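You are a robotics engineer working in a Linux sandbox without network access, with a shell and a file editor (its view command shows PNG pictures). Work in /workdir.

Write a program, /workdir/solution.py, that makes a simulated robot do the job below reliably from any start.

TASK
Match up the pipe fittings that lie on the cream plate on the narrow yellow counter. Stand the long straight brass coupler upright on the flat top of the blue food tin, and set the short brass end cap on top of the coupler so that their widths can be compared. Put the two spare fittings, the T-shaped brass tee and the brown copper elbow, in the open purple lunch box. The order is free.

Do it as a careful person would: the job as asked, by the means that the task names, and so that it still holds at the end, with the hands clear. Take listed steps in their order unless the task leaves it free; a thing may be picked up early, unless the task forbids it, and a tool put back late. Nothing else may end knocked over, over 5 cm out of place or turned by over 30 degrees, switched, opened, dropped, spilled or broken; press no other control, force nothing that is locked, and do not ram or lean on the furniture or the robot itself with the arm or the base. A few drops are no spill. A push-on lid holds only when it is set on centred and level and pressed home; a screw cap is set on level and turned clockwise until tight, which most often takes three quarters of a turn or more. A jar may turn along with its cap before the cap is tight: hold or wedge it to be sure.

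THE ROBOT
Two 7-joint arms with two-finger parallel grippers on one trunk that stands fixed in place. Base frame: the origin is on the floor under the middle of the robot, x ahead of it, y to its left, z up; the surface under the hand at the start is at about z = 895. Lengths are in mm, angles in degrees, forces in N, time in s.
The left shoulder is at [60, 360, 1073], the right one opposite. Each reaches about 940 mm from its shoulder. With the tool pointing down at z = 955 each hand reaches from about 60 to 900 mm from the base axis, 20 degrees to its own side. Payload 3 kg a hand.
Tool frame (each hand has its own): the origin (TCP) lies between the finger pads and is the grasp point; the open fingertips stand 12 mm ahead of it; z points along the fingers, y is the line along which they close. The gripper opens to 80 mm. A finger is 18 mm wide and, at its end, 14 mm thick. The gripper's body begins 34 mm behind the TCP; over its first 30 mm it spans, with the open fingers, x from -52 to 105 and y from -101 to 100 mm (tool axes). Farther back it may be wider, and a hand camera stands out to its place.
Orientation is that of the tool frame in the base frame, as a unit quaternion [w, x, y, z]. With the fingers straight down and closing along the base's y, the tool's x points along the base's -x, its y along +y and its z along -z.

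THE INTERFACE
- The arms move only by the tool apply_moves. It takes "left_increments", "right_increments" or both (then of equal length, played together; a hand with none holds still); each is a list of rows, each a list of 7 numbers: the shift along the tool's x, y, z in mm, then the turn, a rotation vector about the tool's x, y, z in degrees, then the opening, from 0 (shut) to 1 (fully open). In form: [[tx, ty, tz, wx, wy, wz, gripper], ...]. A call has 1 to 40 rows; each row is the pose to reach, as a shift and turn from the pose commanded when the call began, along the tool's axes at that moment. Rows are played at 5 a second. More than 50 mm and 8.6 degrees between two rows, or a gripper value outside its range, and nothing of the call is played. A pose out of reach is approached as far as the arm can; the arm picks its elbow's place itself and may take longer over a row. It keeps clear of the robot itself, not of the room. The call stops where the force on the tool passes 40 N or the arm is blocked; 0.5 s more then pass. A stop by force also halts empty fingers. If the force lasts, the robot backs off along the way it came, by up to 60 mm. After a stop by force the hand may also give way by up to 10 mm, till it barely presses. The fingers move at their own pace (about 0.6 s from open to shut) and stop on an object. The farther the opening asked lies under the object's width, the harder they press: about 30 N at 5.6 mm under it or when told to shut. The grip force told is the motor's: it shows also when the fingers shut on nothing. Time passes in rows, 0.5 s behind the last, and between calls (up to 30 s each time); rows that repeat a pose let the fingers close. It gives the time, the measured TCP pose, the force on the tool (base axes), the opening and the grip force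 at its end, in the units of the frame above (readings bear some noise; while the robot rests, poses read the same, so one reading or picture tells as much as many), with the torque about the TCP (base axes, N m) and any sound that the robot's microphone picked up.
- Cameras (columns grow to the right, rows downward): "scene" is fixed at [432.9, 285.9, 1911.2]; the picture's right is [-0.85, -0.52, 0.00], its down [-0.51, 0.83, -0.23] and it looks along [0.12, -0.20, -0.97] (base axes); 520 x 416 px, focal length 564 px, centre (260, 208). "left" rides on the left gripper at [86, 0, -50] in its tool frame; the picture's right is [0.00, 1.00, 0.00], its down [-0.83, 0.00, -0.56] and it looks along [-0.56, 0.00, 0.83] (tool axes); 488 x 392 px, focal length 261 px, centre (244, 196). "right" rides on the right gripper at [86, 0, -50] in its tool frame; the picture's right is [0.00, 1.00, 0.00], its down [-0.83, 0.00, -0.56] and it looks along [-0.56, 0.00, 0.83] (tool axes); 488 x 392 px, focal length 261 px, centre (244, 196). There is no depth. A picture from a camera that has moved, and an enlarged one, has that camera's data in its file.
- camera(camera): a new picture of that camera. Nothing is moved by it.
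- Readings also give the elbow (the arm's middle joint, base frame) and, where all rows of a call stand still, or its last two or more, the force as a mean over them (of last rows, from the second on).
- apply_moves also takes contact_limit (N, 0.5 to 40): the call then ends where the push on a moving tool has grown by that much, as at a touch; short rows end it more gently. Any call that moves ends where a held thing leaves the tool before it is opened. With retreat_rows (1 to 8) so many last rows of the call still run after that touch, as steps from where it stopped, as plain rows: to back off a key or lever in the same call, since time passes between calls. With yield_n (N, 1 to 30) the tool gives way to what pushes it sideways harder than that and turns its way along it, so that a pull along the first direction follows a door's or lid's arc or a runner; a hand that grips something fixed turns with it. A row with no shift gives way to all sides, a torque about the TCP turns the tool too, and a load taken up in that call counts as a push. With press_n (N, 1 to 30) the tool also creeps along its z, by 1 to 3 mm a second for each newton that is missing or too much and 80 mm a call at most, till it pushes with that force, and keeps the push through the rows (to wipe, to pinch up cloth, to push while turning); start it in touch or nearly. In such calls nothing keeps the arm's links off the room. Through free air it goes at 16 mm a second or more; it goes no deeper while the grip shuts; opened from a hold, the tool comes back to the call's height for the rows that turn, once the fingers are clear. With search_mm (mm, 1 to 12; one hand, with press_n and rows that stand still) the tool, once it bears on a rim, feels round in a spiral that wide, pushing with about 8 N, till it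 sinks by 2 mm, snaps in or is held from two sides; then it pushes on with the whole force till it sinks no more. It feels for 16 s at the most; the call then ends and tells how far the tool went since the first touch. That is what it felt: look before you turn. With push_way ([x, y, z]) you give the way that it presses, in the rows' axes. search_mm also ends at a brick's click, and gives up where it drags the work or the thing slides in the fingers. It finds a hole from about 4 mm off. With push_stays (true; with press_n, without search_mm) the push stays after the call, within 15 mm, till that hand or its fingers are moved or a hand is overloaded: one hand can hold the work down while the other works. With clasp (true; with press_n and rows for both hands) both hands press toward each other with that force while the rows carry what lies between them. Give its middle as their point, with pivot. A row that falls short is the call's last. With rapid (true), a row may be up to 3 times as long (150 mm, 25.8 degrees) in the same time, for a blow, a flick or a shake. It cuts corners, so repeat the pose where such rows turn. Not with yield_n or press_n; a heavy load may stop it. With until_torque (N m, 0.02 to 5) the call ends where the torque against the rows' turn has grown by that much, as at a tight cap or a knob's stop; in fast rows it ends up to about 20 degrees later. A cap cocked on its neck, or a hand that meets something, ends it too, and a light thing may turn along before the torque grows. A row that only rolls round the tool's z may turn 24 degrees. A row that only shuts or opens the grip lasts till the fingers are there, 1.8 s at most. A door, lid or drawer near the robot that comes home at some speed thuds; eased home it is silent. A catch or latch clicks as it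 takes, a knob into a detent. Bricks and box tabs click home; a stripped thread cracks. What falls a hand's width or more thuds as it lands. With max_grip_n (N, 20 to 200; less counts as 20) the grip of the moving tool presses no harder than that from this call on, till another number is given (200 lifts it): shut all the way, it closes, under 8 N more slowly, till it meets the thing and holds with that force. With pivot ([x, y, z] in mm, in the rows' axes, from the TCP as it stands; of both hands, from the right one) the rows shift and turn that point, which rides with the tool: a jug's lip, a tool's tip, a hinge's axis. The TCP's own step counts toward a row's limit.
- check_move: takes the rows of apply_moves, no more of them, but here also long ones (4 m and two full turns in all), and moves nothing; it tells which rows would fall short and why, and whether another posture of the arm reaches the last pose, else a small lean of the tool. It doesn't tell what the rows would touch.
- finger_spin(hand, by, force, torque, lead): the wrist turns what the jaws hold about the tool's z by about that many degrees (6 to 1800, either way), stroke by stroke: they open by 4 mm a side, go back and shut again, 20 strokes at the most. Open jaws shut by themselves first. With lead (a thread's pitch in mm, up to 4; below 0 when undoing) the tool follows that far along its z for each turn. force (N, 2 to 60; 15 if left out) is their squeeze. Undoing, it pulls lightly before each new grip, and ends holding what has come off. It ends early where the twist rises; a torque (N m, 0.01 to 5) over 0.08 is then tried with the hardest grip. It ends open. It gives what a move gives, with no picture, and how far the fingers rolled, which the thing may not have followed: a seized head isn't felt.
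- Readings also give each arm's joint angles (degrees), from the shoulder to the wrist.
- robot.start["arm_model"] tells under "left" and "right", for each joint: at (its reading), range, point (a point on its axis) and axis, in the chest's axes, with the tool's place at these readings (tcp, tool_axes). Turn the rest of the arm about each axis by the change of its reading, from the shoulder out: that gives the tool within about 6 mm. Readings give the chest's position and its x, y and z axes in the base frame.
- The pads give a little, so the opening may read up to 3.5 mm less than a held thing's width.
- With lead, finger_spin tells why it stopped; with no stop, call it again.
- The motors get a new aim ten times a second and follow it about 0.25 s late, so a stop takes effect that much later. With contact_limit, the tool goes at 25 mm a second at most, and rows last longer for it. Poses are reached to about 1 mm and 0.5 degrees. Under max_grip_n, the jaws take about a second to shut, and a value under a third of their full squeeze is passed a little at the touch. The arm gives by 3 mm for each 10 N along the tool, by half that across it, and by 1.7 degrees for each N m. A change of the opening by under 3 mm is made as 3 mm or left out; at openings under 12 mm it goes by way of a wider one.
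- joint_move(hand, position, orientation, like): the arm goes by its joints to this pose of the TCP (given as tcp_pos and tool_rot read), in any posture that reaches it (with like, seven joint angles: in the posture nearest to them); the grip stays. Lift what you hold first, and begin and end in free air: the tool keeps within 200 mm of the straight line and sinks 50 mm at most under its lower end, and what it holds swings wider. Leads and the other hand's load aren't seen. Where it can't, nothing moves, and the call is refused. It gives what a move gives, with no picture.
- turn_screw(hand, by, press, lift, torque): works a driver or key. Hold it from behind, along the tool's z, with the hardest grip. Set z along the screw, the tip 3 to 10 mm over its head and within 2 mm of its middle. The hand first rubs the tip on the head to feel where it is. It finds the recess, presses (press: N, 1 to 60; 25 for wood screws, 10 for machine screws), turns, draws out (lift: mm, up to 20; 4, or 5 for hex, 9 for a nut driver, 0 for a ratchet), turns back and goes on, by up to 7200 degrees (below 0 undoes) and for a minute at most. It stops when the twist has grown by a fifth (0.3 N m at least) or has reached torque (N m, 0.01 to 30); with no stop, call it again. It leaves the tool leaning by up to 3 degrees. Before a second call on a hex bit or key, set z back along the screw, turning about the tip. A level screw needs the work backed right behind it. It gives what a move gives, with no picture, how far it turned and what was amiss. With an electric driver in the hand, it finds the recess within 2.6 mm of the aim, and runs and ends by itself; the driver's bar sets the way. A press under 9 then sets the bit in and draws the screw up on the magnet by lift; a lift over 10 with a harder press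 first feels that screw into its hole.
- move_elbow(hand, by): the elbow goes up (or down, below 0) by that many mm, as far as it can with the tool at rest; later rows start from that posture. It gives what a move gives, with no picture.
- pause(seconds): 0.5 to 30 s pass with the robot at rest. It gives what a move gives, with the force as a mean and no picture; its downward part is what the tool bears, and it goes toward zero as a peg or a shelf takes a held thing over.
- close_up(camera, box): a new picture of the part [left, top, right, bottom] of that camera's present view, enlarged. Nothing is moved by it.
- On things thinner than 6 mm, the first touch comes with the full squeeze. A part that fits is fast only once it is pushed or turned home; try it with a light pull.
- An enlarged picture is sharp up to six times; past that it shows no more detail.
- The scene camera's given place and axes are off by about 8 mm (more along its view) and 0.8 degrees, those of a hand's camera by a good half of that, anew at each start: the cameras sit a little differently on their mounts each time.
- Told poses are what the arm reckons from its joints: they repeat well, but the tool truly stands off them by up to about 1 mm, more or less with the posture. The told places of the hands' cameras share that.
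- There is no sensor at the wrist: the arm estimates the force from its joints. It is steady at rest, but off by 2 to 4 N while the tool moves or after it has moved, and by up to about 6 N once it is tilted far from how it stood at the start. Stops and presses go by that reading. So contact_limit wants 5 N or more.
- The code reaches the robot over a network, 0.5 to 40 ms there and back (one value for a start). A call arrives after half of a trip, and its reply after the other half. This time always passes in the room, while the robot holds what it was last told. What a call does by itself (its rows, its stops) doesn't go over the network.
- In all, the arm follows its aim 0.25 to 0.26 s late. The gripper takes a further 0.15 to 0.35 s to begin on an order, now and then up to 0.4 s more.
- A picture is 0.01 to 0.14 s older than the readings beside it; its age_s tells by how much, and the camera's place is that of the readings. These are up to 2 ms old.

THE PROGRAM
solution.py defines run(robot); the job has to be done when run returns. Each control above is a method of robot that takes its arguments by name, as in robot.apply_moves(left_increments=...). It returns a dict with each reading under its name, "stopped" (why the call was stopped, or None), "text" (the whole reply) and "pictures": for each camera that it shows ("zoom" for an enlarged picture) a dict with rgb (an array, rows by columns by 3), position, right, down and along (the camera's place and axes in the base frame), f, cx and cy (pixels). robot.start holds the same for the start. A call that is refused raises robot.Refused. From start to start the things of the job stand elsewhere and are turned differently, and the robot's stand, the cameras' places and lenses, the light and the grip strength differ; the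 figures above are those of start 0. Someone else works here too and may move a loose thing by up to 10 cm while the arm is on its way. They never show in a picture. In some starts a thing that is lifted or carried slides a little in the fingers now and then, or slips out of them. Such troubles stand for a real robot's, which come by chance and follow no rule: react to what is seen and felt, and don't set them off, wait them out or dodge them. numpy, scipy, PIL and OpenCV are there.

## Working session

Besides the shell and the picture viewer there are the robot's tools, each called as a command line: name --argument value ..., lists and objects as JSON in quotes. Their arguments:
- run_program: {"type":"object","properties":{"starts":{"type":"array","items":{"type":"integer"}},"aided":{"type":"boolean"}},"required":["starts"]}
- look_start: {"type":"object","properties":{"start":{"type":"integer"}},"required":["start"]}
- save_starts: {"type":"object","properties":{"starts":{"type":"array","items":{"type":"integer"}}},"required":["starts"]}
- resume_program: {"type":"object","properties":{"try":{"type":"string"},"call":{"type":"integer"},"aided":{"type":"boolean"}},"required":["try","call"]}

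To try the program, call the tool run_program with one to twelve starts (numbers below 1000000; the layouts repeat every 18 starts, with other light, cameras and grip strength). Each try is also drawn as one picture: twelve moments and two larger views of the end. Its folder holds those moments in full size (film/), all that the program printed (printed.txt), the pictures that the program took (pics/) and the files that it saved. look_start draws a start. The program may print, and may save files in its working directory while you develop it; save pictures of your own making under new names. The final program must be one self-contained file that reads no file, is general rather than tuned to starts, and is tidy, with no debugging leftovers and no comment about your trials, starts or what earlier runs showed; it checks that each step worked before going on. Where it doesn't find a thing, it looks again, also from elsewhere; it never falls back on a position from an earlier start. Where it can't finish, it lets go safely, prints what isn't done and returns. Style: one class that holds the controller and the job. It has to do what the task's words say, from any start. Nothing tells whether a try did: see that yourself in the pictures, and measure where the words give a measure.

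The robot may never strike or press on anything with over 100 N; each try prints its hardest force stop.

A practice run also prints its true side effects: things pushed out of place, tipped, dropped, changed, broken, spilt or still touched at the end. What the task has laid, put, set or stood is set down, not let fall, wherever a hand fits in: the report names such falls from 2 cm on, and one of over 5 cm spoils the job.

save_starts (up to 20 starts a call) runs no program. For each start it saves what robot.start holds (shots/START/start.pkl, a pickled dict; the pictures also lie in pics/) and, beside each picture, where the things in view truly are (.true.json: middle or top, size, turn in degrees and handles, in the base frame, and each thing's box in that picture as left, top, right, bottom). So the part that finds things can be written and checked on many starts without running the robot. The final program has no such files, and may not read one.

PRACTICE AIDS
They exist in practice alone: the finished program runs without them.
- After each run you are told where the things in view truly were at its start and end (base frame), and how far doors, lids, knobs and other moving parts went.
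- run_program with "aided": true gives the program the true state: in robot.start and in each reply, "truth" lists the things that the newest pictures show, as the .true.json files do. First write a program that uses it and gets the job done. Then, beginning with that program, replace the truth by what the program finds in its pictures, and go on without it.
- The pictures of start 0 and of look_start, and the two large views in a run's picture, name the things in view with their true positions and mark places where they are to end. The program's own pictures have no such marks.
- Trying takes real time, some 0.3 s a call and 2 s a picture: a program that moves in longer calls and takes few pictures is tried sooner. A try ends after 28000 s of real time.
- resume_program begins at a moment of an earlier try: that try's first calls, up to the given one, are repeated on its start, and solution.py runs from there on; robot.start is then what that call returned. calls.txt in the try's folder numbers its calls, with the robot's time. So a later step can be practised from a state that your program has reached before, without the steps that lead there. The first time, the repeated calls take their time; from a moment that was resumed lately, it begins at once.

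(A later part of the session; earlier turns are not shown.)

```bash
cd /workdir; sed -n 860,1300p job.py; cat dev.py test_drop.py ev.py
```

```text
            high = np.clip((project(true, local) + margins).max(0), low + 60, camera.size)
            picture = self.robot.close_up(camera=hand, box=np.r_[low, high].astype(int).tolist())["pictures"]["zoom"]
        view = self.corrected(Record(
            origin=np.array(picture["position"]), axes=np.c_[picture["right"], picture["down"], picture["along"]],
            focal=picture["f"], centre=np.array([picture["cx"], picture["cy"]]),
            rgb=cv2.GaussianBlur(picture["rgb"].astype(np.float32), (0, 0), 0.8)), camera.error)
        solids = [origin + part @ axes.T for part in self.fingers(self.reading[hand + "_opening"])]
        view.fingers = morph(self.silhouette(view, solids + [np.vstack([a[a[:, 2] > a[:, 2].mean()], b])
                                                             for a, b in (solids[:2], solids[2:])]), cv2.MORPH_DILATE, 2)
        return view

    @staticmethod
    def silhouette(view, solids):
        return fill([project(view, points) for points in solids], view.rgb.shape)

    @staticmethod
    def shown(view, points):
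        """The share of the points that falls inside the picture."""
        pixels = project(view, points)
        return ((pixels > 0) & (pixels < view.rgb.shape[1::-1])).all(-1).mean()

    def observe(self, hand, points, radius, holders=True):
        """Bring all that this hand sees up to date, the fittings from a close-up of the points; give what was seen."""
        seen = self.find_holders(self.look(hand)) if holders else []
        view = self.look(hand, points, radius)
        self.mark_metal(view)
        if self.load:
            self.find_load(view)
        return seen + self.find_pieces(view)

    def locate(self, thing, hand="right"):
        """Look for a thing where it was last, then round there, then all along the counter; give the hand that sees it."""
        for point, radius, yaw in self.search_order(thing):
            if self.load:
                looker = self.load.hand
            else:
                looker = hand if SIDES[hand] * point[1] > -130 else self.other(hand)
            self.use(looker)
            back, up = (25, 80) if radius < 70 else (60, 185)
            pose = np.r_[point + turn(Z, yaw) @ [-back, 0, up], yaw, 12]
            pose[1] = np.clip(pose[1], 110 - self.ends[-1], self.ends[1] - 110)
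            pose = self.within_bounds(looker, pose)
            pose[2] = max(pose[2], self.clear_height(looker, [pose], 25)[0])
            self.travel(looker, self.within_bounds(looker, pose), gap=25 if self.load else 20)
            if thing in self.observe(looker, [point] + ([self.load.piece.pos] if self.load else []), radius):
                return looker
        thing.pos = None
        raise RuntimeError(f"the {thing.name} is not to be found")

    def search_order(self, thing):
        """Points to look at, how much to take in round them, and the hand's yaw for it."""
        middle = self.back - COUNTER_DEPTH / 2 if np.isfinite(self.back) else 650
        last = thing.pos
        if last is not None:
            if thing is self.plate or (thing in self.pieces and self.lies_on(thing, self.plate)):
                yield self.plate.pos + 5 * Z, 100, 0
            if thing in self.pieces:
                yield self.resting(thing, last, thing.rot)[0], 45, 0
            elif thing is not self.plate:
                yield last + 15 * Z, 45, 0
            for yaw in (0, 35, -35):
                yield np.array([middle, last[1], COUNTER_TOP + 10]), 110, yaw
        for holder in (self.plate, self.box, self.tin):
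            if holder.pos is not None and holder is not thing and thing in self.pieces:
                yield np.append(holder.pos[:2], COUNTER_TOP + 10), 110, 0
        for y in sorted(range(-420, 421, 120), key=lambda y: abs(y - (0 if last is None else last[1]))):
            if -self.ends[-1] < y < self.ends[1]:
                yield np.array([middle, y, COUNTER_TOP + 10]), 120, 0

    # ------------------------------------------------------------------------------------------ the counter and the holders

    @staticmethod
    def counter_grid(view):
        """Points on the counter's level round a camera, and which of them are yellow and how bright."""
        xs, ys = np.arange(500.0, 900), view.origin[1] + np.arange(-300.0, 300, 2)
        grid = np.stack(np.broadcast_arrays(xs[:, None], ys, COUNTER_TOP), -1)
        red, green, blue = np.moveaxis(sample(view, view.rgb, grid), -1, 0)
        return grid, (green > 0.72 * red) & (green < 1.04 * red) & (blue < 0.8 * green), red

    def find_back(self, view):
        """Find the dark line at the back of the counter, where its long stretches of plain yellow end."""
        grid, yellow, brightness = self.counter_grid(view)
        plain = yellow & (brightness > 0.7 * cv2.morphologyEx(brightness, cv2.MORPH_CLOSE, np.ones((31, 1))))
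        stretches = cv2.morphologyEx(plain.astype(np.uint8), cv2.MORPH_OPEN, np.ones((171, 1)), borderValue=0)
        ends = stretches[:-1] > stretches[1:]
        if ends.any(0).sum() > 15:
            self.back = np.median(grid[ends.argmax(0), 0, 0][ends.any(0)])

    def find_end(self, view, side):
        """Find how far the counter is free on this side: up to where things stand that are not the job's."""
        grid, yellow, _ = self.counter_grid(view)
        holders = [holder for holder in self.holders if holder.pos is not None]
        known = view.fingers | morph(self.silhouette(view, [self.bulk(holder) for holder in holders]), cv2.MORPH_DILATE, 8)
        foreign = ~yellow & (sample(view, known.astype(np.float32), grid) < 0.5)
        inside = abs(grid[:, 0, 0] - (self.back - COUNTER_DEPTH / 2)) < COUNTER_DEPTH / 2 - 20
        if inside.any():
            blocked = morph(foreign[inside].mean(0)[None] > 0.15, cv2.MORPH_OPEN, 3)[0]
            outward = side * grid[0, :, 1]
            outermost = max(side * pos[1] for pos in [view.origin] + [holder.pos for holder in holders])
            self.ends[side] = min(outward[blocked & (outward > outermost)], default=outward.max())

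    def bulk(self, holder):
        """Points whose convex hull is a holder's outline."""
        if holder is self.box:
            return np.vstack(self.box_solids(holder.pos, holder.yaw))
        radius, top = (TIN_RADIUS, TIN_TOP) if holder is self.tin else (PLATE_RADIUS, PLATE_RIM)
        return prism(24, radius, COUNTER_TOP, top) + holder.pos * [1, 1, 0]

    def lies_on(self, piece, holder):
        if piece.pos is None or holder.pos is None or (self.load and self.load.piece is piece):
            return False
        return signed_distance([self.bulk(holder)[:, :2]], piece.pos[None, :2])[0] < 0

    def displace(self, holder, shift, without=None):
        """Shift a holder on the map, and with it the fittings on it."""
        for piece in self.pieces:
            if piece is not without and self.lies_on(piece, holder):
                piece.pos = piece.pos + shift
                if np.linalg.norm(shift) > 8:
                    piece.seen = -1
        holder.pos = holder.pos + shift

    def find_holders(self, view):
        """Update the plate, the tin and the box from a whole picture; give those that it shows."""
        hidden = view.fingers
        if self.load:
            hidden = hidden | self.silhouette(view, self.solids(self.load.piece))
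        seen = []
        for holder, finder in zip(self.holders, (self.find_plate, self.find_tin, self.find_box)):
            pos = finder(view, hidden)
            if pos is None:
                continue
            near = np.linalg.norm((pos - view.origin)[:2]) < 200
            if holder.pos is not None and np.linalg.norm(pos - holder.pos) > (8 if near else 16):
                self.displace(holder, pos - holder.pos)
            elif holder.pos is None or (near and (holder is not self.plate or self.shown(view, self.bulk(holder)) > 0.9)):
                holder.pos = pos
            seen.append(holder)
        return seen

    def find_plate(self, view, hidden):
        """The plate, by the thin dark line on its rim."""
        red = view.rgb[..., 0]
        lines = 1 - red / (cv2.morphologyEx(red, cv2.MORPH_CLOSE, np.ones((9, 9))) + 5)
        lines = cv2.GaussianBlur(np.clip(lines - 0.1, 0, 0.4) / 0.4 * ~hidden, (0, 0), 1)
        grid = np.stack(np.broadcast_arrays(np.arange(440.0, 900, 2)[:, None], np.arange(-450.0, 450, 2), PLATE_RIM), -1)
        size = int(PLATE_RADIUS / 2) + 3
        template = cv2.circle(np.zeros((2 * size + 1,) * 2, np.float32), (size, size), round(PLATE_RADIUS / 2), 1, 2)
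        votes = cv2.filter2D(sample(view, lines, grid), -1, template, borderType=cv2.BORDER_CONSTANT)
        centre = grid[np.unravel_index(votes.argmax(), votes.shape)]
        ways, offsets = prism(120, 1, 0, 0)[:120], np.arange(-8, 8.1, 0.5)
        strength = sample(view, lines, centre + (PLATE_RADIUS + offsets[:, None, None]) * ways)
        found = strength.max(0) > 0.25
        if found.mean() < 0.5:
            return None
        peaks = offsets[strength.argmax(0)][found]

        def errors(change):
            return peaks - ways[found, :2] @ change[:2] - change[2]

        change = least_squares(lambda change: np.r_[soften(errors(change)), change[2]], np.zeros(3)).x
        if (abs(errors(change)) < 2).sum() < 0.45 * len(ways):
            return None
        return np.append(centre[:2] + change[:2], PLATE_PROFILE[1][0])

    def find_tin(self, view, hidden):
        """The tin, by the two blue bands of its label."""
        red, green, blue = np.moveaxis(view.rgb, -1, 0)
        mask = morph((blue > 1.15 * green) & (blue > 1.4 * red) & (green > red) & (blue > 25), cv2.MORPH_OPEN, 1)
        sections = [(prism(24, TIN_RADIUS, low, high), is_blue) for low, high, is_blue in TIN_BANDS]

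        def bands(xy):
            drawn = np.zeros_like(mask)
            for points, is_blue in sections:
                drawn[self.silhouette(view, [points + [*xy, 0]])] = is_blue
            return drawn & ~hidden

        def misfit(xy):
            drawn = bands(xy)
            return 0.5 * (drawn & ~mask).sum() + (mask & ~drawn).sum()

        fronts = [cast(view, blob.mean(0), z)[:2] - view.origin[:2] for blob in blobs(mask, 60)[:3] for z in (920, 980)]
        starts = [view.origin[:2] + front * (1 + 0.75 * TIN_RADIUS / np.linalg.norm(front)) for front in fronts]
        if not starts:
            return None
        starts += [] if self.tin.pos is None else [self.tin.pos[:2]]
        best = min((descend(misfit, start, 8) for start in sorted(starts, key=misfit)[:3]), key=lambda fit: fit.fun).x
        drawn, whole = bands(best), prism(24, TIN_RADIUS, COUNTER_TOP, TIN_TOP) + [*best, 0]
        stray = mask & ~drawn & morph(self.silhouette(view, [whole]), cv2.MORPH_DILATE, 10)
        if (drawn & mask).sum() < max(200, 0.35 * drawn.sum(), 2.5 * stray.sum()) or self.shown(view, whole) < 0.8:
            return None
        return np.append(best, TIN_TOP)

    @staticmethod
    def box_solids(pos, yaw):
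        """The outlines of the box's rim and foot."""
        return [ring @ turn(Z, yaw).T + [pos[0], pos[1], 0] for ring in
                (rounded_rectangle(BOX_HALF, 20, BOX_RIM), rounded_rectangle(BOX_FLOOR_HALF + 3, 15, COUNTER_TOP))]

    def find_box(self, view, hidden):
        """The box, by its purple opening; its outer wall mirrors the counter and may show in any colour."""
        red, green, blue = np.moveaxis(view.rgb, -1, 0)
        purple = (blue > 1.6 * green) & (red > 1.25 * green) & (blue > 0.9 * red) & (blue > 12)
        patches = blobs(morph(purple, cv2.MORPH_OPEN, 2), 400)
        if not patches:
            return None
        mask = fill([np.vstack([p for p in patches if cv2.contourArea(p) > 0.05 * cv2.contourArea(patches[0])]) + 0.5],
                    purple.shape)

        def misfit(pose):
            rim, foot = self.box_solids(pose, pose[2])
            opening, whole = self.silhouette(view, [rim]), self.silhouette(view, [np.vstack([rim, foot])])
            return (opening & ~mask & ~hidden).sum() + (mask & ~whole).sum()

        starts = [np.append(cast(view, centroid(mask), BOX_RIM - 8)[:2], yaw) for yaw in range(-90, 90, 20)]
        starts += [] if self.box.pos is None else [np.append(self.box.pos[:2], self.box.yaw)]
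        best = min((descend(misfit, start, 8) for start in sorted(starts, key=misfit)[:3]), key=lambda fit: fit.fun)
        if best.fun > 0.1 * mask.sum() or self.shown(view, self.box_solids(best.x, best.x[2])[0]) < 0.45:
            return None
        self.box.yaw = best.x[2]
        return np.append(best.x[:2], BOX_FLOOR)

    # ------------------------------------------------------------------------------------------ the fittings

    @staticmethod
    def mark_metal(view):
        """Add to a view how warm each pixel's colour is, and which pixels are surely or maybe brass or copper."""
        red, green, blue = np.moveaxis(view.rgb, -1, 0)
        view.warmth = (red - blue) / (red + blue + 50)
        sure = (blue < 0.24 * red) & (green < 0.83 * red) & (view.warmth > 0.35)
        outlines = blobs(morph(morph(sure, cv2.MORPH_OPEN, 2), cv2.MORPH_CLOSE, 2), 120)
        view.metal = cv2.drawContours(np.zeros(sure.shape, np.uint8), outlines, -1, 1, cv2.FILLED) > 0
        view.metallic = view.metal | ((blue < 0.45 * red) & (green < 0.8 * red)) | ((blue < 0.8 * red) & (green < 0.5 * red))

    def hidden_parts(self, view, guess, others):
        """The pixels at which a fitting's edge need not show."""
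        hidden = others | (view.fingers & ~morph(view.metal, cv2.MORPH_DILATE, 4))
        if guess.piece.mark is not None:
            discs = self.silhouette(view, [guess.pos + sign * guess.piece.mark @ guess.rot.T for sign in (1, -1)])
            hidden |= morph(discs, cv2.MORPH_DILATE, 2) & ~morph(view.metal, cv2.MORPH_DILATE, 1)
        if self.box.pos is not None and self.box_margin(*guess.pos[:2]) > 0 and guess.pos[2] < BOX_RIM:
            hidden |= ~self.silhouette(view, self.box_solids(self.box.pos, self.box.yaw)[:1])
        hidden[:5] = hidden[-5:] = hidden[:, :5] = hidden[:, -5:] = True
        return hidden

    def trace(self, view, guess, others, reach):
        """Search that far across a guess's silhouette for steps from metal to background.

        Gives the steps' pixels and the number of places searched, and notes in the guess what share of its edge shows.
        """
        guess.drawn = self.silhouette(view, self.solids(guess))
        guess.hidden = self.hidden_parts(view, guess, others)
        rim = np.vstack([np.zeros((0, 2), int), *blobs(guess.drawn, 50)])[::3]
        plain = rim[~guess.hidden[rim[:, 1], rim[:, 0]]]
        guess.plain = len(plain) / max(len(rim), 1)
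        if len(plain) == 0:
            return plain, 0
        soft = cv2.GaussianBlur(guess.drawn.astype(np.float32), (0, 0), 2)
        inward = np.dstack([cv2.Sobel(soft, -1, 1, 0), cv2.Sobel(soft, -1, 0, 1)])[plain[:, 1], plain[:, 0]]
        inward /= np.linalg.norm(inward, axis=1, keepdims=True) + 1e-9
< truncated lines 261-267 >
... ** 2)
        edges = probes[np.arange(len(plain)), merit.argmax(1) + 4] - EDGE_BLUR * inward + 0.5
        return edges[peaks.any(1)], len(plain)

    def fit(self, view, piece, pos, rot, others, axes, spread, floor=-np.inf):
        """The pose near this one that best suits the picture; `spread` tells how far it is likely to shift and turn."""
        size = self.pixel_size(view, pos)

        def posed(change):
            return Record(piece=piece, parts=piece.parts, pos=pos + axes @ change[:3], rot=turn(axes @ change[3:], 1) @ rot)

        def gaps(change, points):
            return size * signed_distance([project(view, part) for part in self.solids(posed(change))], points)

        def residuals(change, points, tolerance):
            sunk = max(0, floor - (pos + axes @ change[:3])[2])
            return np.r_[np.sqrt(30 / len(points)) * soften(gaps(change, points) / tolerance),
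                         1.5 * soften(change / spread), 2 * sunk]

        change = np.zeros(6)
        for reach in (6, 4, 2):
            points, _ = self.trace(view, posed(change), others, reach)
            if len(points) >= 12:
                change = least_squares(residuals, change, args=(points, reach / 4), x_scale=[1, 1, 1, 4, 4, 4],
                                       ftol=1e-3, max_nfev=20).x
        guess = posed(change)
        points, searched = self.trace(view, guess, others, 1.5)
        guess.misfit = np.inf
        if guess.plain > 0.3 and self.has_colour(view, guess, others):
            suited = np.clip(1.1 + size - abs(gaps(change, points)), 0, 1).sum() / searched
            guess.misfit = 1 - suited + (guess.drawn & ~guess.hidden & ~view.metallic).sum() / guess.drawn.sum()
        return guess

    def has_colour(self, view, guess, others):
        """Whether a guess lies in the picture and on enough metal of its fitting's kind."""
        own = guess.drawn & view.metal & ~others
        if self.shown(view, np.vstack(self.solids(guess))) < 0.7 or own.sum() < max(100, 0.2 * guess.drawn.sum()):
            return False
        red, green = view.rgb[own][:, :2].T
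        lit = red >= np.median(red)
        return (np.median(green[lit] / red[lit]) < 0.6) == guess.piece.copper

    def covered(self, view, pieces):
        """The pixels that these fittings take up, with a small margin."""
        mask = np.zeros(view.metal.shape, bool)
        for piece in pieces:
            if self.shown(view, np.vstack(self.solids(piece))) > 0:
                drawn = self.silhouette(view, self.solids(piece))
                mask |= morph(drawn, cv2.MORPH_DILATE, 1.5 / self.pixel_size(view, piece.pos))
        return mask

    def find_pieces(self, view):
        """Update the fittings that rest in this view, first where they were and then anywhere; give those seen."""
        held = [self.load.piece] if self.load else []
        resting = [piece for piece in self.pieces if piece not in held]
        guesses = []
        for piece in resting:
            if piece.pos is not None and self.shown(view, np.vstack(self.solids(piece))) > 0.6:
                others = self.covered(view, [other for other in self.pieces if other is not piece and other.pos is not None])
                guess = self.fit_resting(view, piece, piece.pos, piece.rot, others)
                if guess.plain < 0.7 and np.linalg.norm(guess.pos - piece.pos) < 6:
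                    guess.pos, guess.rot = piece.pos, piece.rot
                guesses.append(guess)
        sure = [guess for guess in guesses if guess.misfit < 0.22]
        others = self.covered(view, sure + held)
        for outline in blobs(morph(view.metal & ~others, cv2.MORPH_OPEN, 3), 300)[:6]:
            if outline.min() > 1 and (outline.max(0) < np.array(view.metal.shape[::-1]) - 2).all():
                blob = cv2.drawContours(np.zeros(view.metal.shape, np.uint8), [outline], -1, 1, cv2.FILLED) > 0
                for piece in resting:
                    if not any(guess.piece is piece for guess in sure):
                        guesses += self.recognise(view, piece, blob, others)
        seen, taken = [], np.zeros_like(view.metal)
        for guess in sorted(guesses, key=lambda guess: guess.misfit):
            if guess.misfit < 0.5 and guess.piece not in seen and taken[guess.drawn].mean() < 0.7:
                self.accept(view, guess)
                seen.append(guess.piece)
                taken |= guess.drawn
        return seen

    def fit_resting(self, view, piece, pos, rot, others):
        """Fit a fitting as resting level, and where the ground is uneven also as leaning."""
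        pos, rot = self.resting(piece, pos, rot)
        guess = self.fit(view, piece, pos, rot, others, np.eye(3), np.array([20, 20, 1, 2, 2, 60]), floor=pos[2] - 1)
        centre = float(self.ground(*pos[:2]))
        heights = self.ground(pos[0] + np.array([16, 0, -16, 0]), pos[1] + np.array([0, 16, 0, -16]))
        heights[abs(heights - centre) > 15] = centre
        if guess.misfit < 0.15 or np.ptp(heights) < 2 or pos[2] > centre + 30:
            return guess
        slope = align(Z, np.append(heights[2:] - heights[:2], 32))
        leaning = self.fit(view, piece, pos + max(0, heights.mean() - centre + 1) * Z, slope @ rot, others, np.eye(3),
                           np.array([20, 20, 4, 12, 12, 60]), floor=pos[2] - 2)
        leaning.misfit += 0.05
        return min(guess, leaning, key=lambda fit: fit.misfit)

    def recognise(self, view, piece, blob, others):
        """Fits of a fitting to a patch of metal, one for each way and height in which it could rest there."""
        pixel = centroid(blob)
        coupler = self.things["coupler"]
        levels = [COUNTER_TOP + 3, PLATE_RIM - 3, TIN_TOP] + ([self.extent(coupler)[1]] if self.is_done(coupler) else [])
        for up, level in itertools.product(piece.rests, levels):
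            upright = align(up, Z)
            centre = cast(view, pixel, level + self.rest_height(piece, upright))
            height = self.resting(piece, centre, upright)[0][2]
            if abs(height - centre[2]) > 11 or centre[0] > self.back + DOOR_GAP:
                continue
            starts = []
            for yaw in range(0, 360, 20):
                pose = Record(parts=piece.parts, pos=cast(view, pixel, height), rot=turn(Z, yaw) @ upright)
                drawn = self.silhouette(view, self.solids(pose))
                if drawn.any():
                    pose.pos = cast(view, 2 * pixel - centroid(drawn), height)
                    drawn = self.silhouette(view, self.solids(pose))
                    starts.append(((drawn & blob).sum() / (drawn | blob).sum(), pose))
            overlap, pose = max(starts, key=lambda start: start[0], default=(0, None))
            if overlap > 0.5:
                guess = self.fit_resting(view, piece, pose.pos, pose.rot, others)
                guess.misfit += 0.15 if piece.pos is None else 0.2
                if guess.plain > 0.7:
                    yield guess

    def accept(self, view, guess):
        """Take over a fitted pose, turned end for end if the dark disc tells so."""
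        piece = guess.piece
        piece.pos, piece.rot, piece.seen = guess.pos, guess.rot, self.handlings
        if piece.mark is not None:
            toward = view.origin - piece.pos
            facing = piece.rot[:, 2] @ toward / np.linalg.norm(toward)
            rings = piece.mark * np.array([[[0.6, 0.6, 1]], [[1.2, 1.2, 0.9]]])
            inner, outer = np.median(sample(view, view.rgb[..., 0] - view.rgb[..., 2],
                                            piece.pos + np.sign(facing) * rings @ piece.rot.T), axis=1)
            if abs(facing) > 0.35 and (inner < 0.6 * outer) != (facing > 0):
                piece.rot = piece.rot @ turn(X, 180)

    def possible_holds(self):
        """The load's poses in the tool frame at which the pads lie flat on a grip that suits the opening."""
        opening = self.reading[self.load.hand + "_opening"]
        holds = []
        for way in self.load.piece.grips:
            axis = self.load.rot @ way.axis
            if abs(axis[1]) > 0.8 and -2 < way.width - opening < 4:
                rot = align(axis, np.sign(axis[1]) * Y) @ self.load.rot
                if not any(np.allclose(rot, other, atol=0.02) for _, _, other in holds):
                    pos = self.load.pos * [1, 0, 1] - (rot @ way.point)[1] * Y
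                    holds.append((abs(way.width - 0.5 - opening), pos, rot))
        return [(pos, rot) for _, pos, rot in sorted(holds, key=lambda hold: hold[0])]

    def find_load(self, view):
        """Update how the load sits in the fingers, where it may have slid or turned."""
        piece = self.load.piece
        origin, axes = self.frame(self.load.hand)
        others = self.covered(view, [other for other in self.pieces if other is not piece and other.pos is not None])
        others &= ~morph(self.silhouette(view, self.solids(piece)), cv2.MORPH_ERODE, 8)
        fits = [self.fit(view, piece, origin + axes @ pos - slide * Z, axes @ rot, others, axes,
                         np.array([2, 0.7, 5, 2, 6, 2]))
                for pos, rot in self.possible_holds() or [(self.load.pos, self.load.rot)] for slide in (0, 7)]
        best = min(fits, key=lambda guess: guess.misfit)
        if best.misfit < 0.45:
            self.load.pos, self.load.rot = (best.pos - origin) @ axes, axes.T @ best.rot
            self.follow_load()

    def bite(self):
        """How far the fingertips reach down past the load's top."""
        origin, axes = self.frame(self.load.hand)
        return self.extent(self.load.piece)[1] - (origin + PAD @ axes.T)[:, 2].min()


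def run(robot):
    FittingsJob(robot).run()


# ---- development logging
import time as _time, traceback as _tb
_N={'coupler':'pipe coupler','cap':'pipe cap','tee':'pipe tee','elbow':'pipe elbow','tin':'food tin','box':'lunch box','plate':'enamel plate'}
def _say(*a):
    with np.printoptions(suppress=True,precision=1,linewidth=250), open('log.txt','a') as f: print(*a,file=f)
class _Spy:
    def __init__(s,r): s.r=r; s.start=r.start; s.Refused=r.Refused; s.n=0; s.truth={}; s.t=0
    def __getattr__(s,name):
        def call(**k):
            s.n+=1; rep=getattr(s.r,name)(**k)
            for t in rep.get('truth') or []: s.truth[t['name']]=t
            if name=='apply_moves':
                h=[x for x in k if x.endswith('_increments')][0][:-11]; s.t=rep['time']
                _say(s.n,f"{rep['time']:.1f}",h[0],len(k[h+'_increments']),s.job.__class__.pose(Record(frame=lambda hh:(np.array(rep[h+'_tcp_pos']),Rotation.from_quat(np.roll(rep[h+'_tool_rot'],-1)).as_matrix())),h),'op',rep[h+'_opening'],rep[h+'_grasp_force'],'F',rep[h+'_force'],k.get('contact_limit',''),(rep['stopped'] or '')[:110],[l for l in rep['text'].split('\n') if 'sound' in l or 'short' in l] or '')
            elif name=='check_move' and 'short' in rep['text']: _say(s.n,'check',rep['text'][:200].replace('\n',' '))
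            return rep
        return call
class Dev(FittingsJob):
    def tell(s,t):
        T=s.robot.truth.get(_N[t.name]); o=f"{t.name}"
        if t.pos is None: return o+':None'
        with np.printoptions(suppress=True,precision=1):
            o+=f"{t.pos}"
            if t in s.pieces: o+=f"t{np.degrees(np.arccos(np.clip(t.rot[2,2],-1,1))):.0f}"
            if T: o+=f"e{(t.pos-T['centre'])[:3 if t in s.pieces else 2]}"+(f"T{T['tilt']}" if T['tilt'] else '')
        return o
    def fit(s,*a,**k):
        g=super().fit(*a,**k); s.mis.append(f"{g.piece.name[:3]}{g.misfit:.2f}"); return g
    def observe(s,hand,*a,**k):
        s.mis=[]; seen=super().observe(hand,*a,**k)
        _say(s.robot.n,'  SEE',*[s.tell(t) for t in seen],*(['LOAD',s.tell(s.load.piece),s.load.pos] if s.load else []),'|',*s.mis[:10]); return seen
    def calibrate(s,hand,p):
        r=super().calibrate(hand,p); _say('cal',hand,r,s.cameras[hand].error); return r
    def find_back(s,*a):
        super().find_back(*a); _say('counter',s.back,s.ends,*[s.tell(t) for t in (s.plate,s.tin,s.box)])
    def choose_way(s,hand,piece):
        t=_time.process_time(); r=super().choose_way(hand,piece); _say('WAY',piece.name,r[0],r[1] and r[1].places[0],f'{_time.process_time()-t:.1f}s'); return r
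    def attempt(s,what,step,*a):
        def logged(*a):
            try: step(*a)
            except (RuntimeError,s.robot.Refused) as e: _say('FAIL',what,e); raise
        _say('STEP',what); super().attempt(what,logged,*a)
def run(robot):
    spy=_Spy(robot); job=spy.job=globals().get('Test',Dev)(spy)
    try: job.run()
    except Exception: print(_tb.format_exc()[-900:])
    print('calls',spy.n,'time',spy.t)


class Test(Dev):
    """Drops the load once per listed piece part of the way to its goal."""
    def __init__(s, robot):
        super().__init__(robot)
        key = int(robot.start['right_tcp_pos'][0]*10+robot.start['left_tcp_pos'][1]*10)+SEED
        s.rng = np.random.default_rng(key)
        s.drops = set(DROPS)
    def put(s, stopover=None):
        name = s.load.piece.name
        if stopover is None and name in s.drops:
            s.drops.remove(name)
            h = s.load.hand; a = s.pose(h); base = s.things[s.load.piece.base].pos
            f = s.rng.uniform(0, 0.6)
            p = a + np.r_[f * (base - a[:3])[:2], 0, 0, 0]; p[4] = 12
            p[2] = max(s.clear_height(h, [p], 20)[0], s.rng.uniform(950, 1030))
            s.travel(h, s.within_bounds(h, p))
            _say('FAIL-TEST drop', name, s.pose(h))
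            o = (s.reading[h + '_opening'] + 12) / 80
            s.robot.apply_moves(**{h + '_increments': [[0, 0, 0, 0, 0, 0, o]] * 3})
            s.play(h, [[0, 0, 0, 0, 0, 0, 0]] * 5)
        super().put(stopover)
DROPS = ['coupler', 'cap', 'tee', 'elbow']; SEED = 0
import sys,glob,re
import numpy as np
for d in sorted(glob.glob(f'/workdir/runs/{sys.argv[1]}_start*'),key=lambda s:int(s.split('start')[-1])):
    L=open(d+'/log.txt').read().split('\n'); out=[]; last=None
    for l in L:
        if l.startswith('FAIL') or 'passed its' in l or ("['" in l) or 'False' in l[:16] or (' stopped' in l and 'as was asked' not in l): out.append(l[:200])
        m=re.search(r'LOAD (\w+).*\[ *(\S+) +(\S+) +(\S+) *\] \|',l)
        if m:
            p=np.array([float(m.group(k)) for k in (2,3,4)])
            if last and last[0]==m.group(1) and np.linalg.norm(p-last[1])>2.5: out.append(f'slide {m.group(1)} {(p-last[1]).round(1)} @{l.split()[0]}')
            last=(m.group(1),p)
        if l.startswith('STEP'): last=None
        for m in re.finditer(r'(\w+)\[[^\]]*\](?:t\d+)?e\[([^\]]*)\]',l):
            e=np.array([float(x) for x in m.group(2).split()])
            if abs(e).max()>5.5 and 'SEE' in l: out.append(f'err {m.group(1)} {e} @{l.split()[0]}')
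    print(d.split('/')[-1],' '.join(l.split()[1][:3]+l.split()[2][0]+('' if 'None' in l else '>') for l in L if l.startswith('WAY')))
    for o in out[:int(sys.argv[2]) if len(sys.argv)>2 else 10]: print('    ',o)
```

```bash
cd /workdir; python3 ev.py 011 40; ls runs/011_start2 runs/011_start2/film | head -40
```

```text
011_start2 cour teel> teel teel elbl> elbl elbl
     FAIL-TEST drop coupler [ 681.5 -165.3  996.8   30.    11.6]
     FAIL coupler it slipped out of the fingers
     FAIL coupler it lies where the hands cannot take it
     FAIL-TEST drop tee [664.8  26.3 990.5   0.   11.9]
     FAIL tee it slipped out of the fingers
     FAIL tee the tee is not to be found
     FAIL tee the tee is not to be found
     FAIL-TEST drop elbow [ 691.7    7.6 1016.4   -0.7   11.9]
     FAIL elbow it slipped out of the fingers
     slide elbow [0.3 0.2 5. ] @287
     309 263.0 l 6 [ 574.1 -213.5 1090.     0.2   11.9] op 31.3 28.4 F [-0.2, 1.0, -1.9]   ['left hand out of reach, approached as far as the arm can: row 2 (row 2: the arm would meet the other arm; short 
     310 263.7 l 6 [ 573.8 -213.7 1090.2    0.2   11.9] op 31.3 29.6 F [-0.3, 1.2, -2.0]   ['left hand out of reach, approached as far as the arm can: row 1 (row 1: the arm would meet the other arm; short 
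     313 264.8 l 11 [ 573.8 -213.7 1090.2    0.2   11.9] op 31.3 29.3 F [-0.2, 1.3, -2.2]   ['left hand out of reach, approached as far as the arm can: row 1 (row 1: the arm would meet the other arm; short
     314 265.6 l 10 [ 573.8 -213.7 1090.2    0.2   11.9] op 31.3 28.7 F [-0.2, 1.1, -2.0]   ['left hand out of reach, approached as far as the arm can: row 1 (row 1: the arm would meet the other arm; short
     FAIL elbow the box is not to be found
     317 268.1 l 24 [ 574.  -213.4 1049.2    0.2   11.9] op 31.3 29.0 F [0.3, -0.4, -1.1] 7  ['left hand out of reach, approached as far as the arm can: row 9 (row 9: the arm would meet the other arm; shor
     331 281.1 l 16 [ 512.  -160.8 1090.2    0.1   12.1] op 31.3 29.1 F [-0.3, -0.3, -1.2]   ['left hand out of reach, approached as far as the arm can: row 12 (row 12: the arm would meet the other arm; sh
     332 281.8 l 6 [ 512.2 -159.7 1090.5    0.2   12.1] op 31.3 29.2 F [0.5, -0.1, -1.3]   ['left hand out of reach, approached as far as the arm can: row 1 (row 1: the arm would meet the other arm; short 
     339 290.9 l 24 [ 504.7 -160.5 1091.4   -0.4   12.1] op 31.3 29.2 F [-1.8, 1.2, -0.7]   ['left hand out of reach, approached as far as the arm can: row 15 (row 15: the arm would meet the other arm; sho
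     FAIL elbow row 1 steps farther than a row can; nothing moved
     FAIL coupler it lies where the hands cannot take it
     FAIL elbow the box is not to be found
     FAIL coupler it lies where the hands cannot take it
     FAIL tee the box is not to be found
     FAIL elbow the box is not to be found
011_start6 cour cour cour cour> teel> teel teel teel elbl> elbl teel teel teel teel teel teel teel teel
     FAIL-TEST drop coupler [670.6  19.3 982.2 -30.5  11.9]
     FAIL coupler it slipped out of the fingers
     FAIL coupler it is no longer where it was
     err box [-5.7  0.8] @65
     FAIL coupler it is no longer where it was
     FAIL coupler it is no longer where it was
     err coupler [ 6.8 -0.2 -7.2] @114
     err coupler [ 9.1 -0.8 -7.2] @126
     FAIL-TEST drop tee [614.2 193.3 988.2  -1.2  12.1]
     FAIL tee it slipped out of the fingers
     err box [-5.7  0.8] @136
     err box [-5.7  0.8] @139
     FAIL tee the fingers did not come round it
     FAIL tee it is no longer where it was
     FAIL elbow no way to set it down
     FAIL elbow it is no longer where it was
     err box [-5.7  0.8] @202
     FAIL elbow the elbow is not to be found
     FAIL coupler the coupler is not to be found
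     FAIL tee it is no longer where it was
     FAIL tee it is no longer where it was
     FAIL tee it is no longer where it was
     FAIL tee it is no longer where it was
     FAIL elbow the elbow is not to be found
     FAIL coupler the coupler is not to be found
     FAIL tee it is no longer where it was
     FAIL tee it is no longer where it was
     FAIL tee it is no longer where it was
     FAIL tee it is no longer where it was
011_start8 cour teel> teel cour
     FAIL-TEST drop coupler [652.6 -69.7 969.2  30.3  12. ]
     FAIL coupler it slipped out of the fingers
     FAIL coupler the coupler is not to be found
     FAIL-TEST drop tee [ 604.3  132.6 1011.9    0.    11.6]
     FAIL tee it slipped out of the fingers
     FAIL tee the tee is not to be found
     FAIL elbow the elbow is not to be found
     FAIL coupler the coupler is not to be found
     err coupler [-43.1 164.3   4.1] @302
     FAIL tee the tee is not to be found
     FAIL elbow the elbow is not to be found
     FAIL coupler it is no longer where it was
     err coupler [-43.2 164.7   3.9] @396
     FAIL elbow the elbow is not to be found
011_start13 cour cour> cour capr> capr teel> teel teel capr elbl> elbl elbl
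     FAIL-TEST drop coupler [752.4  -6.8 994.2  30.1  12.2]
     FAIL coupler it slipped out of the fingers
     FAIL-TEST drop cap [714.8 -51.2 990.8 -29.4  11.9]
     FAIL cap it slipped out of the fingers
     FAIL cap it lies where the hands cannot take it
     FAIL-TEST drop tee [ 698.6   47.  1023.1   -1.8   11.8]
     FAIL tee it slipped out of the fingers
     slide tee [1.5 0.5 3.2] @219
     FAIL elbow it lies where the hands cannot take it
     slide cap [ 0.9 -0.8  2.7] @253
     FAIL-TEST drop elbow [723.8  59.7 978.5  -9.7  12. ]
     FAIL elbow it slipped out of the fingers
011_start15 cour teel> teel teel
     FAIL-TEST drop coupler [ 746.6  -48.1 1014.7   30.4   12.1]
     FAIL coupler it slipped out of the fingers
     FAIL coupler the coupler is not to be found
     FAIL-TEST drop tee [706.9  75.6 995.7  -0.6  11.8]
     FAIL tee it slipped out of the fingers
     FAIL elbow the elbow is not to be found
     FAIL coupler the coupler is not to be found
     FAIL elbow the elbow is not to be found
     FAIL coupler the coupler is not to be found
     FAIL elbow the elbow is not to be found
runs/011_start2:
calls.txt
film
film.png
log.txt
pics
printed.txt
solution.py

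runs/011_start2/film:
00_0s.png
01_23s.png
02_50s.png
03_68s.png
04_91s.png
05_118s.png
06_147s.png
07_183s.png
08_228s.png
09_268s.png
10_337s.png
11_411s.png
```

```bash
cd /workdir; sed -n '/FAIL elbow it slipped/,$p' runs/011_start2/log.txt | cut -c1-260 | head -110
```

```text
FAIL elbow it slipped out of the fingers
STEP elbow
262 228.9 l 2 [ 691.9    7.2 1053.8   -0.9   12.2] op 39.9 0.0 F [0.5, 0.1, -1.7]   
263 230.2 l 4 [ 613.2  -48.9 1090.     0.4   12.4] op 39.9 0.0 F [-0.4, 1.1, -2.1]   
265   SEE plate[673.6 -48.9 900. ]e[-0.4  1.1] cap[632.5 -16.7 907.9]t1e[-0.5 -0.7 -1.1] elbow[693.9 -25.1 909. ]t1e[-1.1 -0.1  0. ] | couinf cap0.11 couinf teeinf teeinf elb0.08 elb0.43 elb0.70 elb0.81
WAY elbow left None 0.1s
270 232.6 l 6 [700.8 -31.  950.5 -35.    5.7] op 39.9 0.1 F [-0.9, 0.3, -0.6]   
271   SEE elbow[694.5 -25.5 908.9]t1e[-0.5 -0.5 -0.1] | elb0.10
272 233.4 l 1 [702.  -30.7 946.  -35.    5.8] op 39.9 0.0 F [-0.4, 0.8, -0.3]   
273 235.3 l 7 [701.6 -31.5 916.1 -34.1   6.1] op 39.9 0.1 F [0.6, -1.2, 1.0] 8  
274   SEE elbow[694.3 -25.3 909.4]t0e[-0.7 -0.3  0.4] | elb0.04
275 236.5 l 1 [701.6 -31.5 916.4 -34.1   6.1] op 31.5 28.9 F [-0.3, -1.1, 1.1]   
276 237.4 l 2 [701.6 -31.4 936.  -34.1   6.1] op 31.5 28.7 F [0.0, 0.4, -1.4]   
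277   SEE LOAD elbow[693.6 -26.1 929.3]t1e[-0.4 -0.1  0.3] [10.3 -0.1  5.6] | elb0.03 elb0.03
278 238.5 l 2 [701.8 -30.2 985.  -34.    6.1] op 31.5 29.3 F [-0.7, -0.1, -1.1]   
279 241.4 l 11 [667.6 287.6 994.6  -0.3  12. ] op 31.5 28.4 F [-1.1, -0.9, -0.9]   
281   SEE LOAD elbow[658.7 287.5 985.6]t6e[-1.3  0.5  0.6]T8 [10.5 -0.2  7. ] | elb0.04 elb0.04
282 242.8 l 4 [ 612.9  287.6 1089.3    0.2   12.1] op 31.5 29.3 F [0.0, -1.0, -2.4]   
284   SEE LOAD elbow[ 603.6  287.5 1080.3]t7e[-1.4  0.5  0.3]T8 [11.  -0.1  6.8] | elb0.04 elb0.04
285 244.9 l 7 [ 623.4  253.7 1091.4   34.5   12.1] op 31.3 28.5 F [-0.6, -1.0, -1.1]   
287   SEE LOAD elbow[ 616.3  248.8 1077.5]t11e[-0.7 -0.2  0.5]T15 [11.3  0.1 11.8] | elb0.06 elb0.07
288 248.4 l 14 [ 623.5  322.5 1089.6  -34.3   11.9] op 31.3 29.0 F [-2.0, -1.7, 0.3]   
290   SEE LOAD elbow[ 616.4  326.7 1076. ]t12e[-0.6  0.7  0. ]T15 [10.8 -0.5 11.6] | elb0.06 elb0.06 couinf cap0.65
291 250.4 l 7 [ 612.3  300.  1090.1   -0.6   12. ] op 31.3 29.1 F [0.8, -0.6, -2.2]   
293   SEE LOAD elbow[ 604.3  299.8 1076.3]t12e[-0.7 -0.2  0.3]T15 [10.7 -0.3 11.8] | elb0.06 elb0.06
294 251.9 l 4 [ 613.9  179.6 1089.7    0.1   12. ] op 31.3 29.0 F [0.2, 0.8, 0.5]   
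296   SEE cap[633.2 -17.  907.9]t1e[ 0.2 -1.  -1.1] LOAD elbow[ 605.7  179.4 1075.9]t12e[-0.3  0.4  0.9]T15 [10.9 -0.2 11.8] | elb0.06 elb0.07 cap0.09
297 254.4 l 5 [ 613.6  323.8 1089.6    0.1   11.9] op 31.3 29.2 F [0.3, -0.4, -2.1]   
299   SEE LOAD elbow[ 605.4  323.6 1075.6]t12e[-0.6 -0.4 -0.4]T15 [10.9 -0.3 12. ] | elb0.07 elb0.08
300 256.9 l 9 [ 612.5   59.7 1090.9   -0.1   12.3] op 31.3 29.3 F [1.0, 1.7, -0.5]   
302   SEE plate[676.1 -49.4 900. ]e[2.1 0.6] cap[634.4 -16.2 908.5]t0e[ 1.4 -0.2 -0.5] LOAD elbow[ 604.7   59.3 1077.3]t12e[-0.3  0.3  0.3]T15 [10.5 -0.3 11.6] | elb0.09 elb0.09 cou0.82 cap0.12 cou0.69 tee0.98
303 258.5 l 4 [ 613.4  -59.4 1090.2    0.    11.9] op 31.3 29.1 F [-1.0, 0.2, 0.7]   
305   SEE plate[675.5 -49.4 900. ]e[1.5 0.6] cap[632.8 -16.1 908.2]t0e[-0.2 -0.1 -0.8] LOAD elbow[ 605.3  -59.5 1076.1]t11e[-0.7  0.5  0.1]T15 [10.9 -0.1 12.1] | elb0.08 elb0.09 cou0.56 cap0.15 cou1.02 cou0.58 tee0.81 tee1.62 tee0.92
306 260.8 l 4 [ 613.2 -180.2 1090.1    0.1   11.7] op 31.3 29.3 F [-1.2, 0.1, -1.0]   
308   SEE plate[675.5 -49.4 900. ]e[1.5 0.6] cap[632.1 -16.6 908.5]t1e[-0.9 -0.6 -0.5] coupler[ 709.3 -183.6  907. ]t90e[-0.7 -1.6  0. ]T90 LOAD elbow[ 604.2 -181.2 1076.9]t11e[-0.8 -0.2  0.9]T15 [11.5 -0.9 11.1] | elb0.06 elb0.06 cou0.17 cap0.12
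309 263.0 l 6 [ 574.1 -213.5 1090.     0.2   11.9] op 31.3 28.4 F [-0.2, 1.0, -1.9]   ['left hand out of reach, approached as far as the arm can: row 2 (row 2: the arm would meet the other arm; short by 10.0 mm and 0.0 degrees)']
310 263.7 l 6 [ 573.8 -213.7 1090.2    0.2   11.9] op 31.3 29.6 F [-0.3, 1.2, -2.0]   ['left hand out of reach, approached as far as the arm can: row 1 (row 1: the arm would meet the other arm; short by 22.0 mm and 0.0 degrees)']
312   SEE plate[675.5 -49.4 900. ]e[1.5 0.6] tin[ 635.3 -361.3  995. ]e[0.3 0.7] cap[631.9 -15.4 908.5]t1e[-1.1  0.6 -0.5] coupler[ 709.2 -181.6  907.5]t92e[-0.8  0.4  0.5]T90 LOAD elbow[ 565.  -213.8 1076.4]t11e[-1.   0.2  0.4]T15 [11.5 -0.1 11.6] | elb0.07 e
313 264.8 l 11 [ 573.8 -213.7 1090.2    0.2   11.9] op 31.3 29.3 F [-0.2, 1.3, -2.2]   ['left hand out of reach, approached as far as the arm can: row 1 (row 1: the arm would meet the other arm; short by 31.0 mm and 0.0 degrees)']
314 265.6 l 10 [ 573.8 -213.7 1090.2    0.2   11.9] op 31.3 28.7 F [-0.2, 1.1, -2.0]   ['left hand out of reach, approached as far as the arm can: row 1 (row 1: the arm would meet the other arm; short by 24.0 mm and 0.0 degrees)']
316   SEE plate[675.5 -49.4 900. ]e[1.5 0.6] tin[ 635.3 -361.3  995. ]e[0.3 0.7] cap[632.  -15.4 908.4]t1e[-1.   0.6 -0.6] coupler[ 709.1 -181.6  907.5]t92e[-0.9  0.4  0.5]T90 LOAD elbow[ 565.1 -213.8 1076.4]t11e[-0.9  0.2  0.4]T15 [11.4 -0.1 11.7] | elb0.06 e
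FAIL elbow the box is not to be found
317 268.1 l 24 [ 574.  -213.4 1049.2    0.2   11.9] op 31.3 29.0 F [0.3, -0.4, -1.1] 7  ['left hand out of reach, approached as far as the arm can: row 9 (row 9: the arm would meet the other arm; short by 3.0 mm and 0.0 degrees)']
STEP elbow
319 269.9 l 6 [ 613.6  -60.2 1090.3    0.2   11.9] op 31.3 29.1 F [0.5, -0.5, -0.9]   
321   SEE plate[675.2 -49.1 900. ]e[1.2 0.9] cap[632.7 -16.  908.4]t0e[-0.3 -0.  -0.6] LOAD elbow[ 605.1  -60.4 1074.8]t13e[-0.9 -0.4  0.8]T18 [11.5 -0.2 13.4] | elb0.09 elb0.12 cou0.60 cap0.15 cou1.00 cou0.58 tee0.80 tee0.91
322 271.6 l 4 [ 612.5   59.9 1090.6   -0.3   11.9] op 31.3 28.9 F [-0.1, -0.8, -0.1]   
324   SEE plate[673.9 -48.6 900. ]e[-0.1  1.4] cap[633.3 -15.3 908.8]t0e[ 0.3  0.7 -0.2] LOAD elbow[ 604.6   59.8 1075.1]t14e[-1.4 -0.2  1.1]T18 [11.  -0.1 13.5] | elb0.10 elb0.11 cou0.85 cap0.14 cou0.57 tee1.01
325 274.8 l 8 [ 613.7 -179.3 1090.    -0.2   11.9] op 31.3 28.7 F [-0.5, 1.6, -1.8]   
327   SEE plate[673.9 -48.6 900. ]e[-0.1  1.4] cap[631.  -17.2 910.7]t1e[-2.  -1.2  1.7] coupler[ 709.9 -182.3  907.3]t90e[-0.1 -0.3  0.3]T90 LOAD elbow[ 605.7 -179.4 1072.6]t16e[-1.3 -0.4  0.6]T21 [11.4 -0.2 15.4] | elb0.08 elb0.08 cou0.19 cap0.13
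328 278.0 l 12 [ 611.8  180.4 1088.8    0.2   12.1] op 31.3 28.9 F [0.4, -0.8, -1.1]   
330   SEE cap[631.  -17.2 910.7]t1e[-2.  -1.2  1.7] LOAD elbow[ 604.2  180.1 1071.3]t17e[-0.8  0.1  0.3]T21 [11.1 -0.3 15.6] | elb0.06 elb0.07 cap0.12
331 281.1 l 16 [ 512.  -160.8 1090.2    0.1   12.1] op 31.3 29.1 F [-0.3, -0.3, -1.2]   ['left hand out of reach, approached as far as the arm can: row 12 (row 12: the arm would meet the other arm; short by 26.0 mm and 0.0 degrees)']
332 281.8 l 6 [ 512.2 -159.7 1090.5    0.2   12.1] op 31.3 29.2 F [0.5, -0.1, -1.3]   ['left hand out of reach, approached as far as the arm can: row 1 (row 1: the arm would meet the other arm; short by 24.0 mm and 0.0 degrees)']
334   SEE plate[673.9 -48.6 900. ]e[-0.1  1.4] tin[ 635.3 -361.3  995. ]e[0.3 0.7] cap[631.  -17.2 910.7]t1e[-2.  -1.2  1.7] LOAD elbow[ 504.5 -159.9 1072.8]t18e[-1.5  0.1  0.8]T21 [11.2 -0.2 15.7] | elb0.08 elb0.09 couinf cap0.12
335 286.4 l 15 [ 615.1  298.3 1090.4    0.    12.2] op 31.3 29.1 F [-1.5, -0.1, 0.4]   
336 287.2 l 1 [ 613.   299.7 1089.4    0.    12.2] op 31.3 29.4 F [-0.3, -0.1, 0.0]   
338   SEE LOAD elbow[ 605.5  299.2 1070.3]t22e[-1.5  0.2  0.3]T25 [11.4 -0.6 17.1] | elb0.06 elb0.06
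339 290.9 l 24 [ 504.7 -160.5 1091.4   -0.4   12.1] op 31.3 29.2 F [-1.8, 1.2, -0.7]   ['left hand out of reach, approached as far as the arm can: row 15 (row 15: the arm would meet the other arm; short by 4.0 mm and 0.0 degrees)']
FAIL elbow row 1 steps farther than a row can; nothing moved
341 296.3 l 24 [ 505.  -160.6  975.5   -0.3   11.7] op 31.3 29.2 F [0.2, -0.6, -1.0] 7  
342 299.0 l 7 [ 504.1 -159.2  940.9   -0.3   12.2] op 31.3 29.3 F [-1.1, -1.8, -1.1] 7  
343 301.9 l 12 [ 504.3 -161.1  918.2   -0.3   12. ] op 31.3 29.1 F [-0.9, 1.4, 0.3] 6  
344 303.1 l 1 [ 504.3 -161.   918.2   -0.3   12. ] op 42.2 0.1 F [-1.0, 1.4, 0.4]   
345 304.2 l 3 [ 504.4 -160.4  953.4   -0.3   12. ] op 42.2 0.1 F [-1.6, -0.4, -1.0]   
STEP coupler
346 305.6 l 4 [ 504.4 -160.1 1090.3   -0.5   11.9] op 42.2 0.1 F [-1.6, 1.2, -0.7]   
347 309.3 l 16 [ 479.3  310.4 1199.3    0.2   14.9] op 42.2 0.0 F [-1.4, -0.2, -1.9]   
348 312.1 r 11 [ 685.  -182.7  986.8   -0.2   11.8] op 39.9 0.1 F [0.0, 1.1, 1.1]   
350   SEE coupler[ 710.3 -181.6  907.8]t90e[0.3 0.4 0.8]T90 | cou0.28 cou0.29 cap0.76 cap0.98 cap0.83 tee0.94 tee1.01 elbinf elbinf elbinf
351 317.3 r 3 [ 684.8 -182.8 1090.3   -0.2   11.8] op 39.9 0.2 F [1.4, 1.0, -0.3]   
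352 319.8 r 9 [ 479.2 -310.9 1198.9    0.4   15.4] op 39.9 0.1 F [2.1, 1.1, -1.6]   
FAIL coupler it lies where the hands cannot take it
STEP elbow
353 323.2 r 10 [ 613.2  -59.6 1089.7   -0.2   11.8] op 39.9 0.0 F [-0.3, 0.4, 0.5]   
355   SEE plate[676.9 -48.3 900. ]e[2.9 1.7] cap[634.7 -15.2 907.6]t0e[ 1.7  0.8 -1.4] | cou0.60 cap0.23 cou0.57 cap0.78 cap1.22 cap0.96 tee0.99 tee0.97 elbinf elbinf
356 325.1 r 4 [ 613.    58.9 1090.2    0.1   11.9] op 39.9 0.0 F [0.7, 0.8, 0.2]   
358   SEE plate[677.5 -49.1 900. ]e[3.5 0.9] cap[635.5 -16.  907.6]t0e[ 2.5 -0.  -1.4] | cap0.13
359 327.4 r 8 [ 612.7 -180.1 1090.7    0.3   11.9] op 39.9 0.1 F [1.5, 1.6, 0.6]   
361   SEE plate[677.5 -49.1 900. ]e[3.5 0.9] coupler[ 712.4 -182.   907. ]t89e[ 2.4 -0.   0. ]T90 | cou0.19
362 329.4 r 7 [ 479.8 -308.4 1199.7   -0.    15.2] op 39.9 0.1 F [0.9, 0.5, 0.2]   
363 331.4 l 7 [ 613.4  180.3 1090.5    0.    12.1] op 42.2 0.0 F [-0.8, 0.3, -0.6]   
365   SEE |
366 333.4 l 7 [ 479.8  310.8 1199.4   -0.3   15.1] op 42.2 0.1 F [-0.7, -1.3, -2.0]   
367 335.4 r 6 [ 613.7 -300.8 1089.5   -0.2   12.2] op 39.9 0.0 F [0.5, 1.4, 0.7]   
369   SEE tin[ 635.6 -361.8  995. ]e[0.6 0.2] coupler[ 710.1 -180.1  907.4]t90e[0.1 1.9 0.4]T90 | cou0.17
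370 337.2 r 6 [ 479.  -309.9 1200.5    0.1   14.9] op 39.9 0.0 F [1.2, 0.9, 0.4]   
371 339.0 l 6 [ 613.2  300.8 1090.    -0.    11.9] op 42.2 0.0 F [0.2, 0.6, 0.7]   
373   SEE |
374 340.8 l 6 [ 479.6  309.2 1199.3    0.1   14.9] op 42.2 0.0 F [1.0, 1.5, -0.3]   
375 342.8 r 7 [ 613.5 -420.1 1090.1   -0.2   12.1] op 39.9 0.0 F [0.1, 0.9, 1.1]   
377   SEE tin[ 635.6 -361.4  995. ]e[0.6 0.6] |
378 344.9 r 7 [ 479.9 -310.1 1200.4    0.1   14.9] op 39.9 0.1 F [1.3, 0.9, -2.5]   
379 346.6 l 6 [ 613.5  324.1 1090.6    0.2   12.1] op 42.2 0.0 F [-1.6, 1.2, -0.1]   
381   SEE |
FAIL elbow the box is not to be found
STEP coupler
382 348.4 l 6 [ 479.6  311.3 1199.    -0.4   15.1] op 42.2 0.0 F [-0.2, 0.3, -0.6]   
FAIL coupler it lies where the hands cannot take it
STEP tee
383 355.6 r 10 [ 612.8  -59.7 1091.4   -0.2   11.9] op 39.9 0.0 F [0.1, -0.3, 0.6]   
385   SEE plate[677.5 -48.1 900. ]e[3.5 1.9] cap[635.2 -14.6 907.7]t0e[ 2.2  1.4 -1.3] | cou0.61 cap0.22 cou0.60 cap0.84 cap0.84 cap0.78 cap1.28 tee1.02 tee0.98 elbinf
386 357.6 r 4 [ 614.    59.4 1088.7    0.2   12.3] op 39.9 0.0 F [0.5, 0.7, -1.1]   
388   SEE plate[677.1 -47.8 900. ]e[3.1 2.2] cap[635.  -15.2 907.1]t0e[ 2.   0.8 -1.9] | cap0.16
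389 359.9 r 8 [ 612.5 -180.8 1089.1   -0.1   12.1] op 39.9 0.1 F [0.5, 1.3, 0.8]   
391   SEE plate[677.1 -47.8 900. ]e[3.1 2.2] coupler[ 712.2 -181.5  907.1]t89e[2.2 0.5 0.1]T90 | cou0.23 cou0.21 cap0.69 cap1.03 cap0.67 tee0.91 tee1.33 tee0.80 elbinf elbinf
392 362.5 r 7 [ 479.6 -308.  1201.6    0.1   15.1] op 39.9 0.1 F [0.4, 2.3, 0.0]   
393 363.2 r 1 [ 480.  -311.2 1199.8    0.1   14.8] op 39.9 0.0 F [1.1, 2.0, -0.5]   
394 365.4 l 7 [ 614.2  179.9 1090.7    0.4   11.7] op 42.2 0.1 F [-1.4, 0.7, 0.3]   
396   SEE |
```

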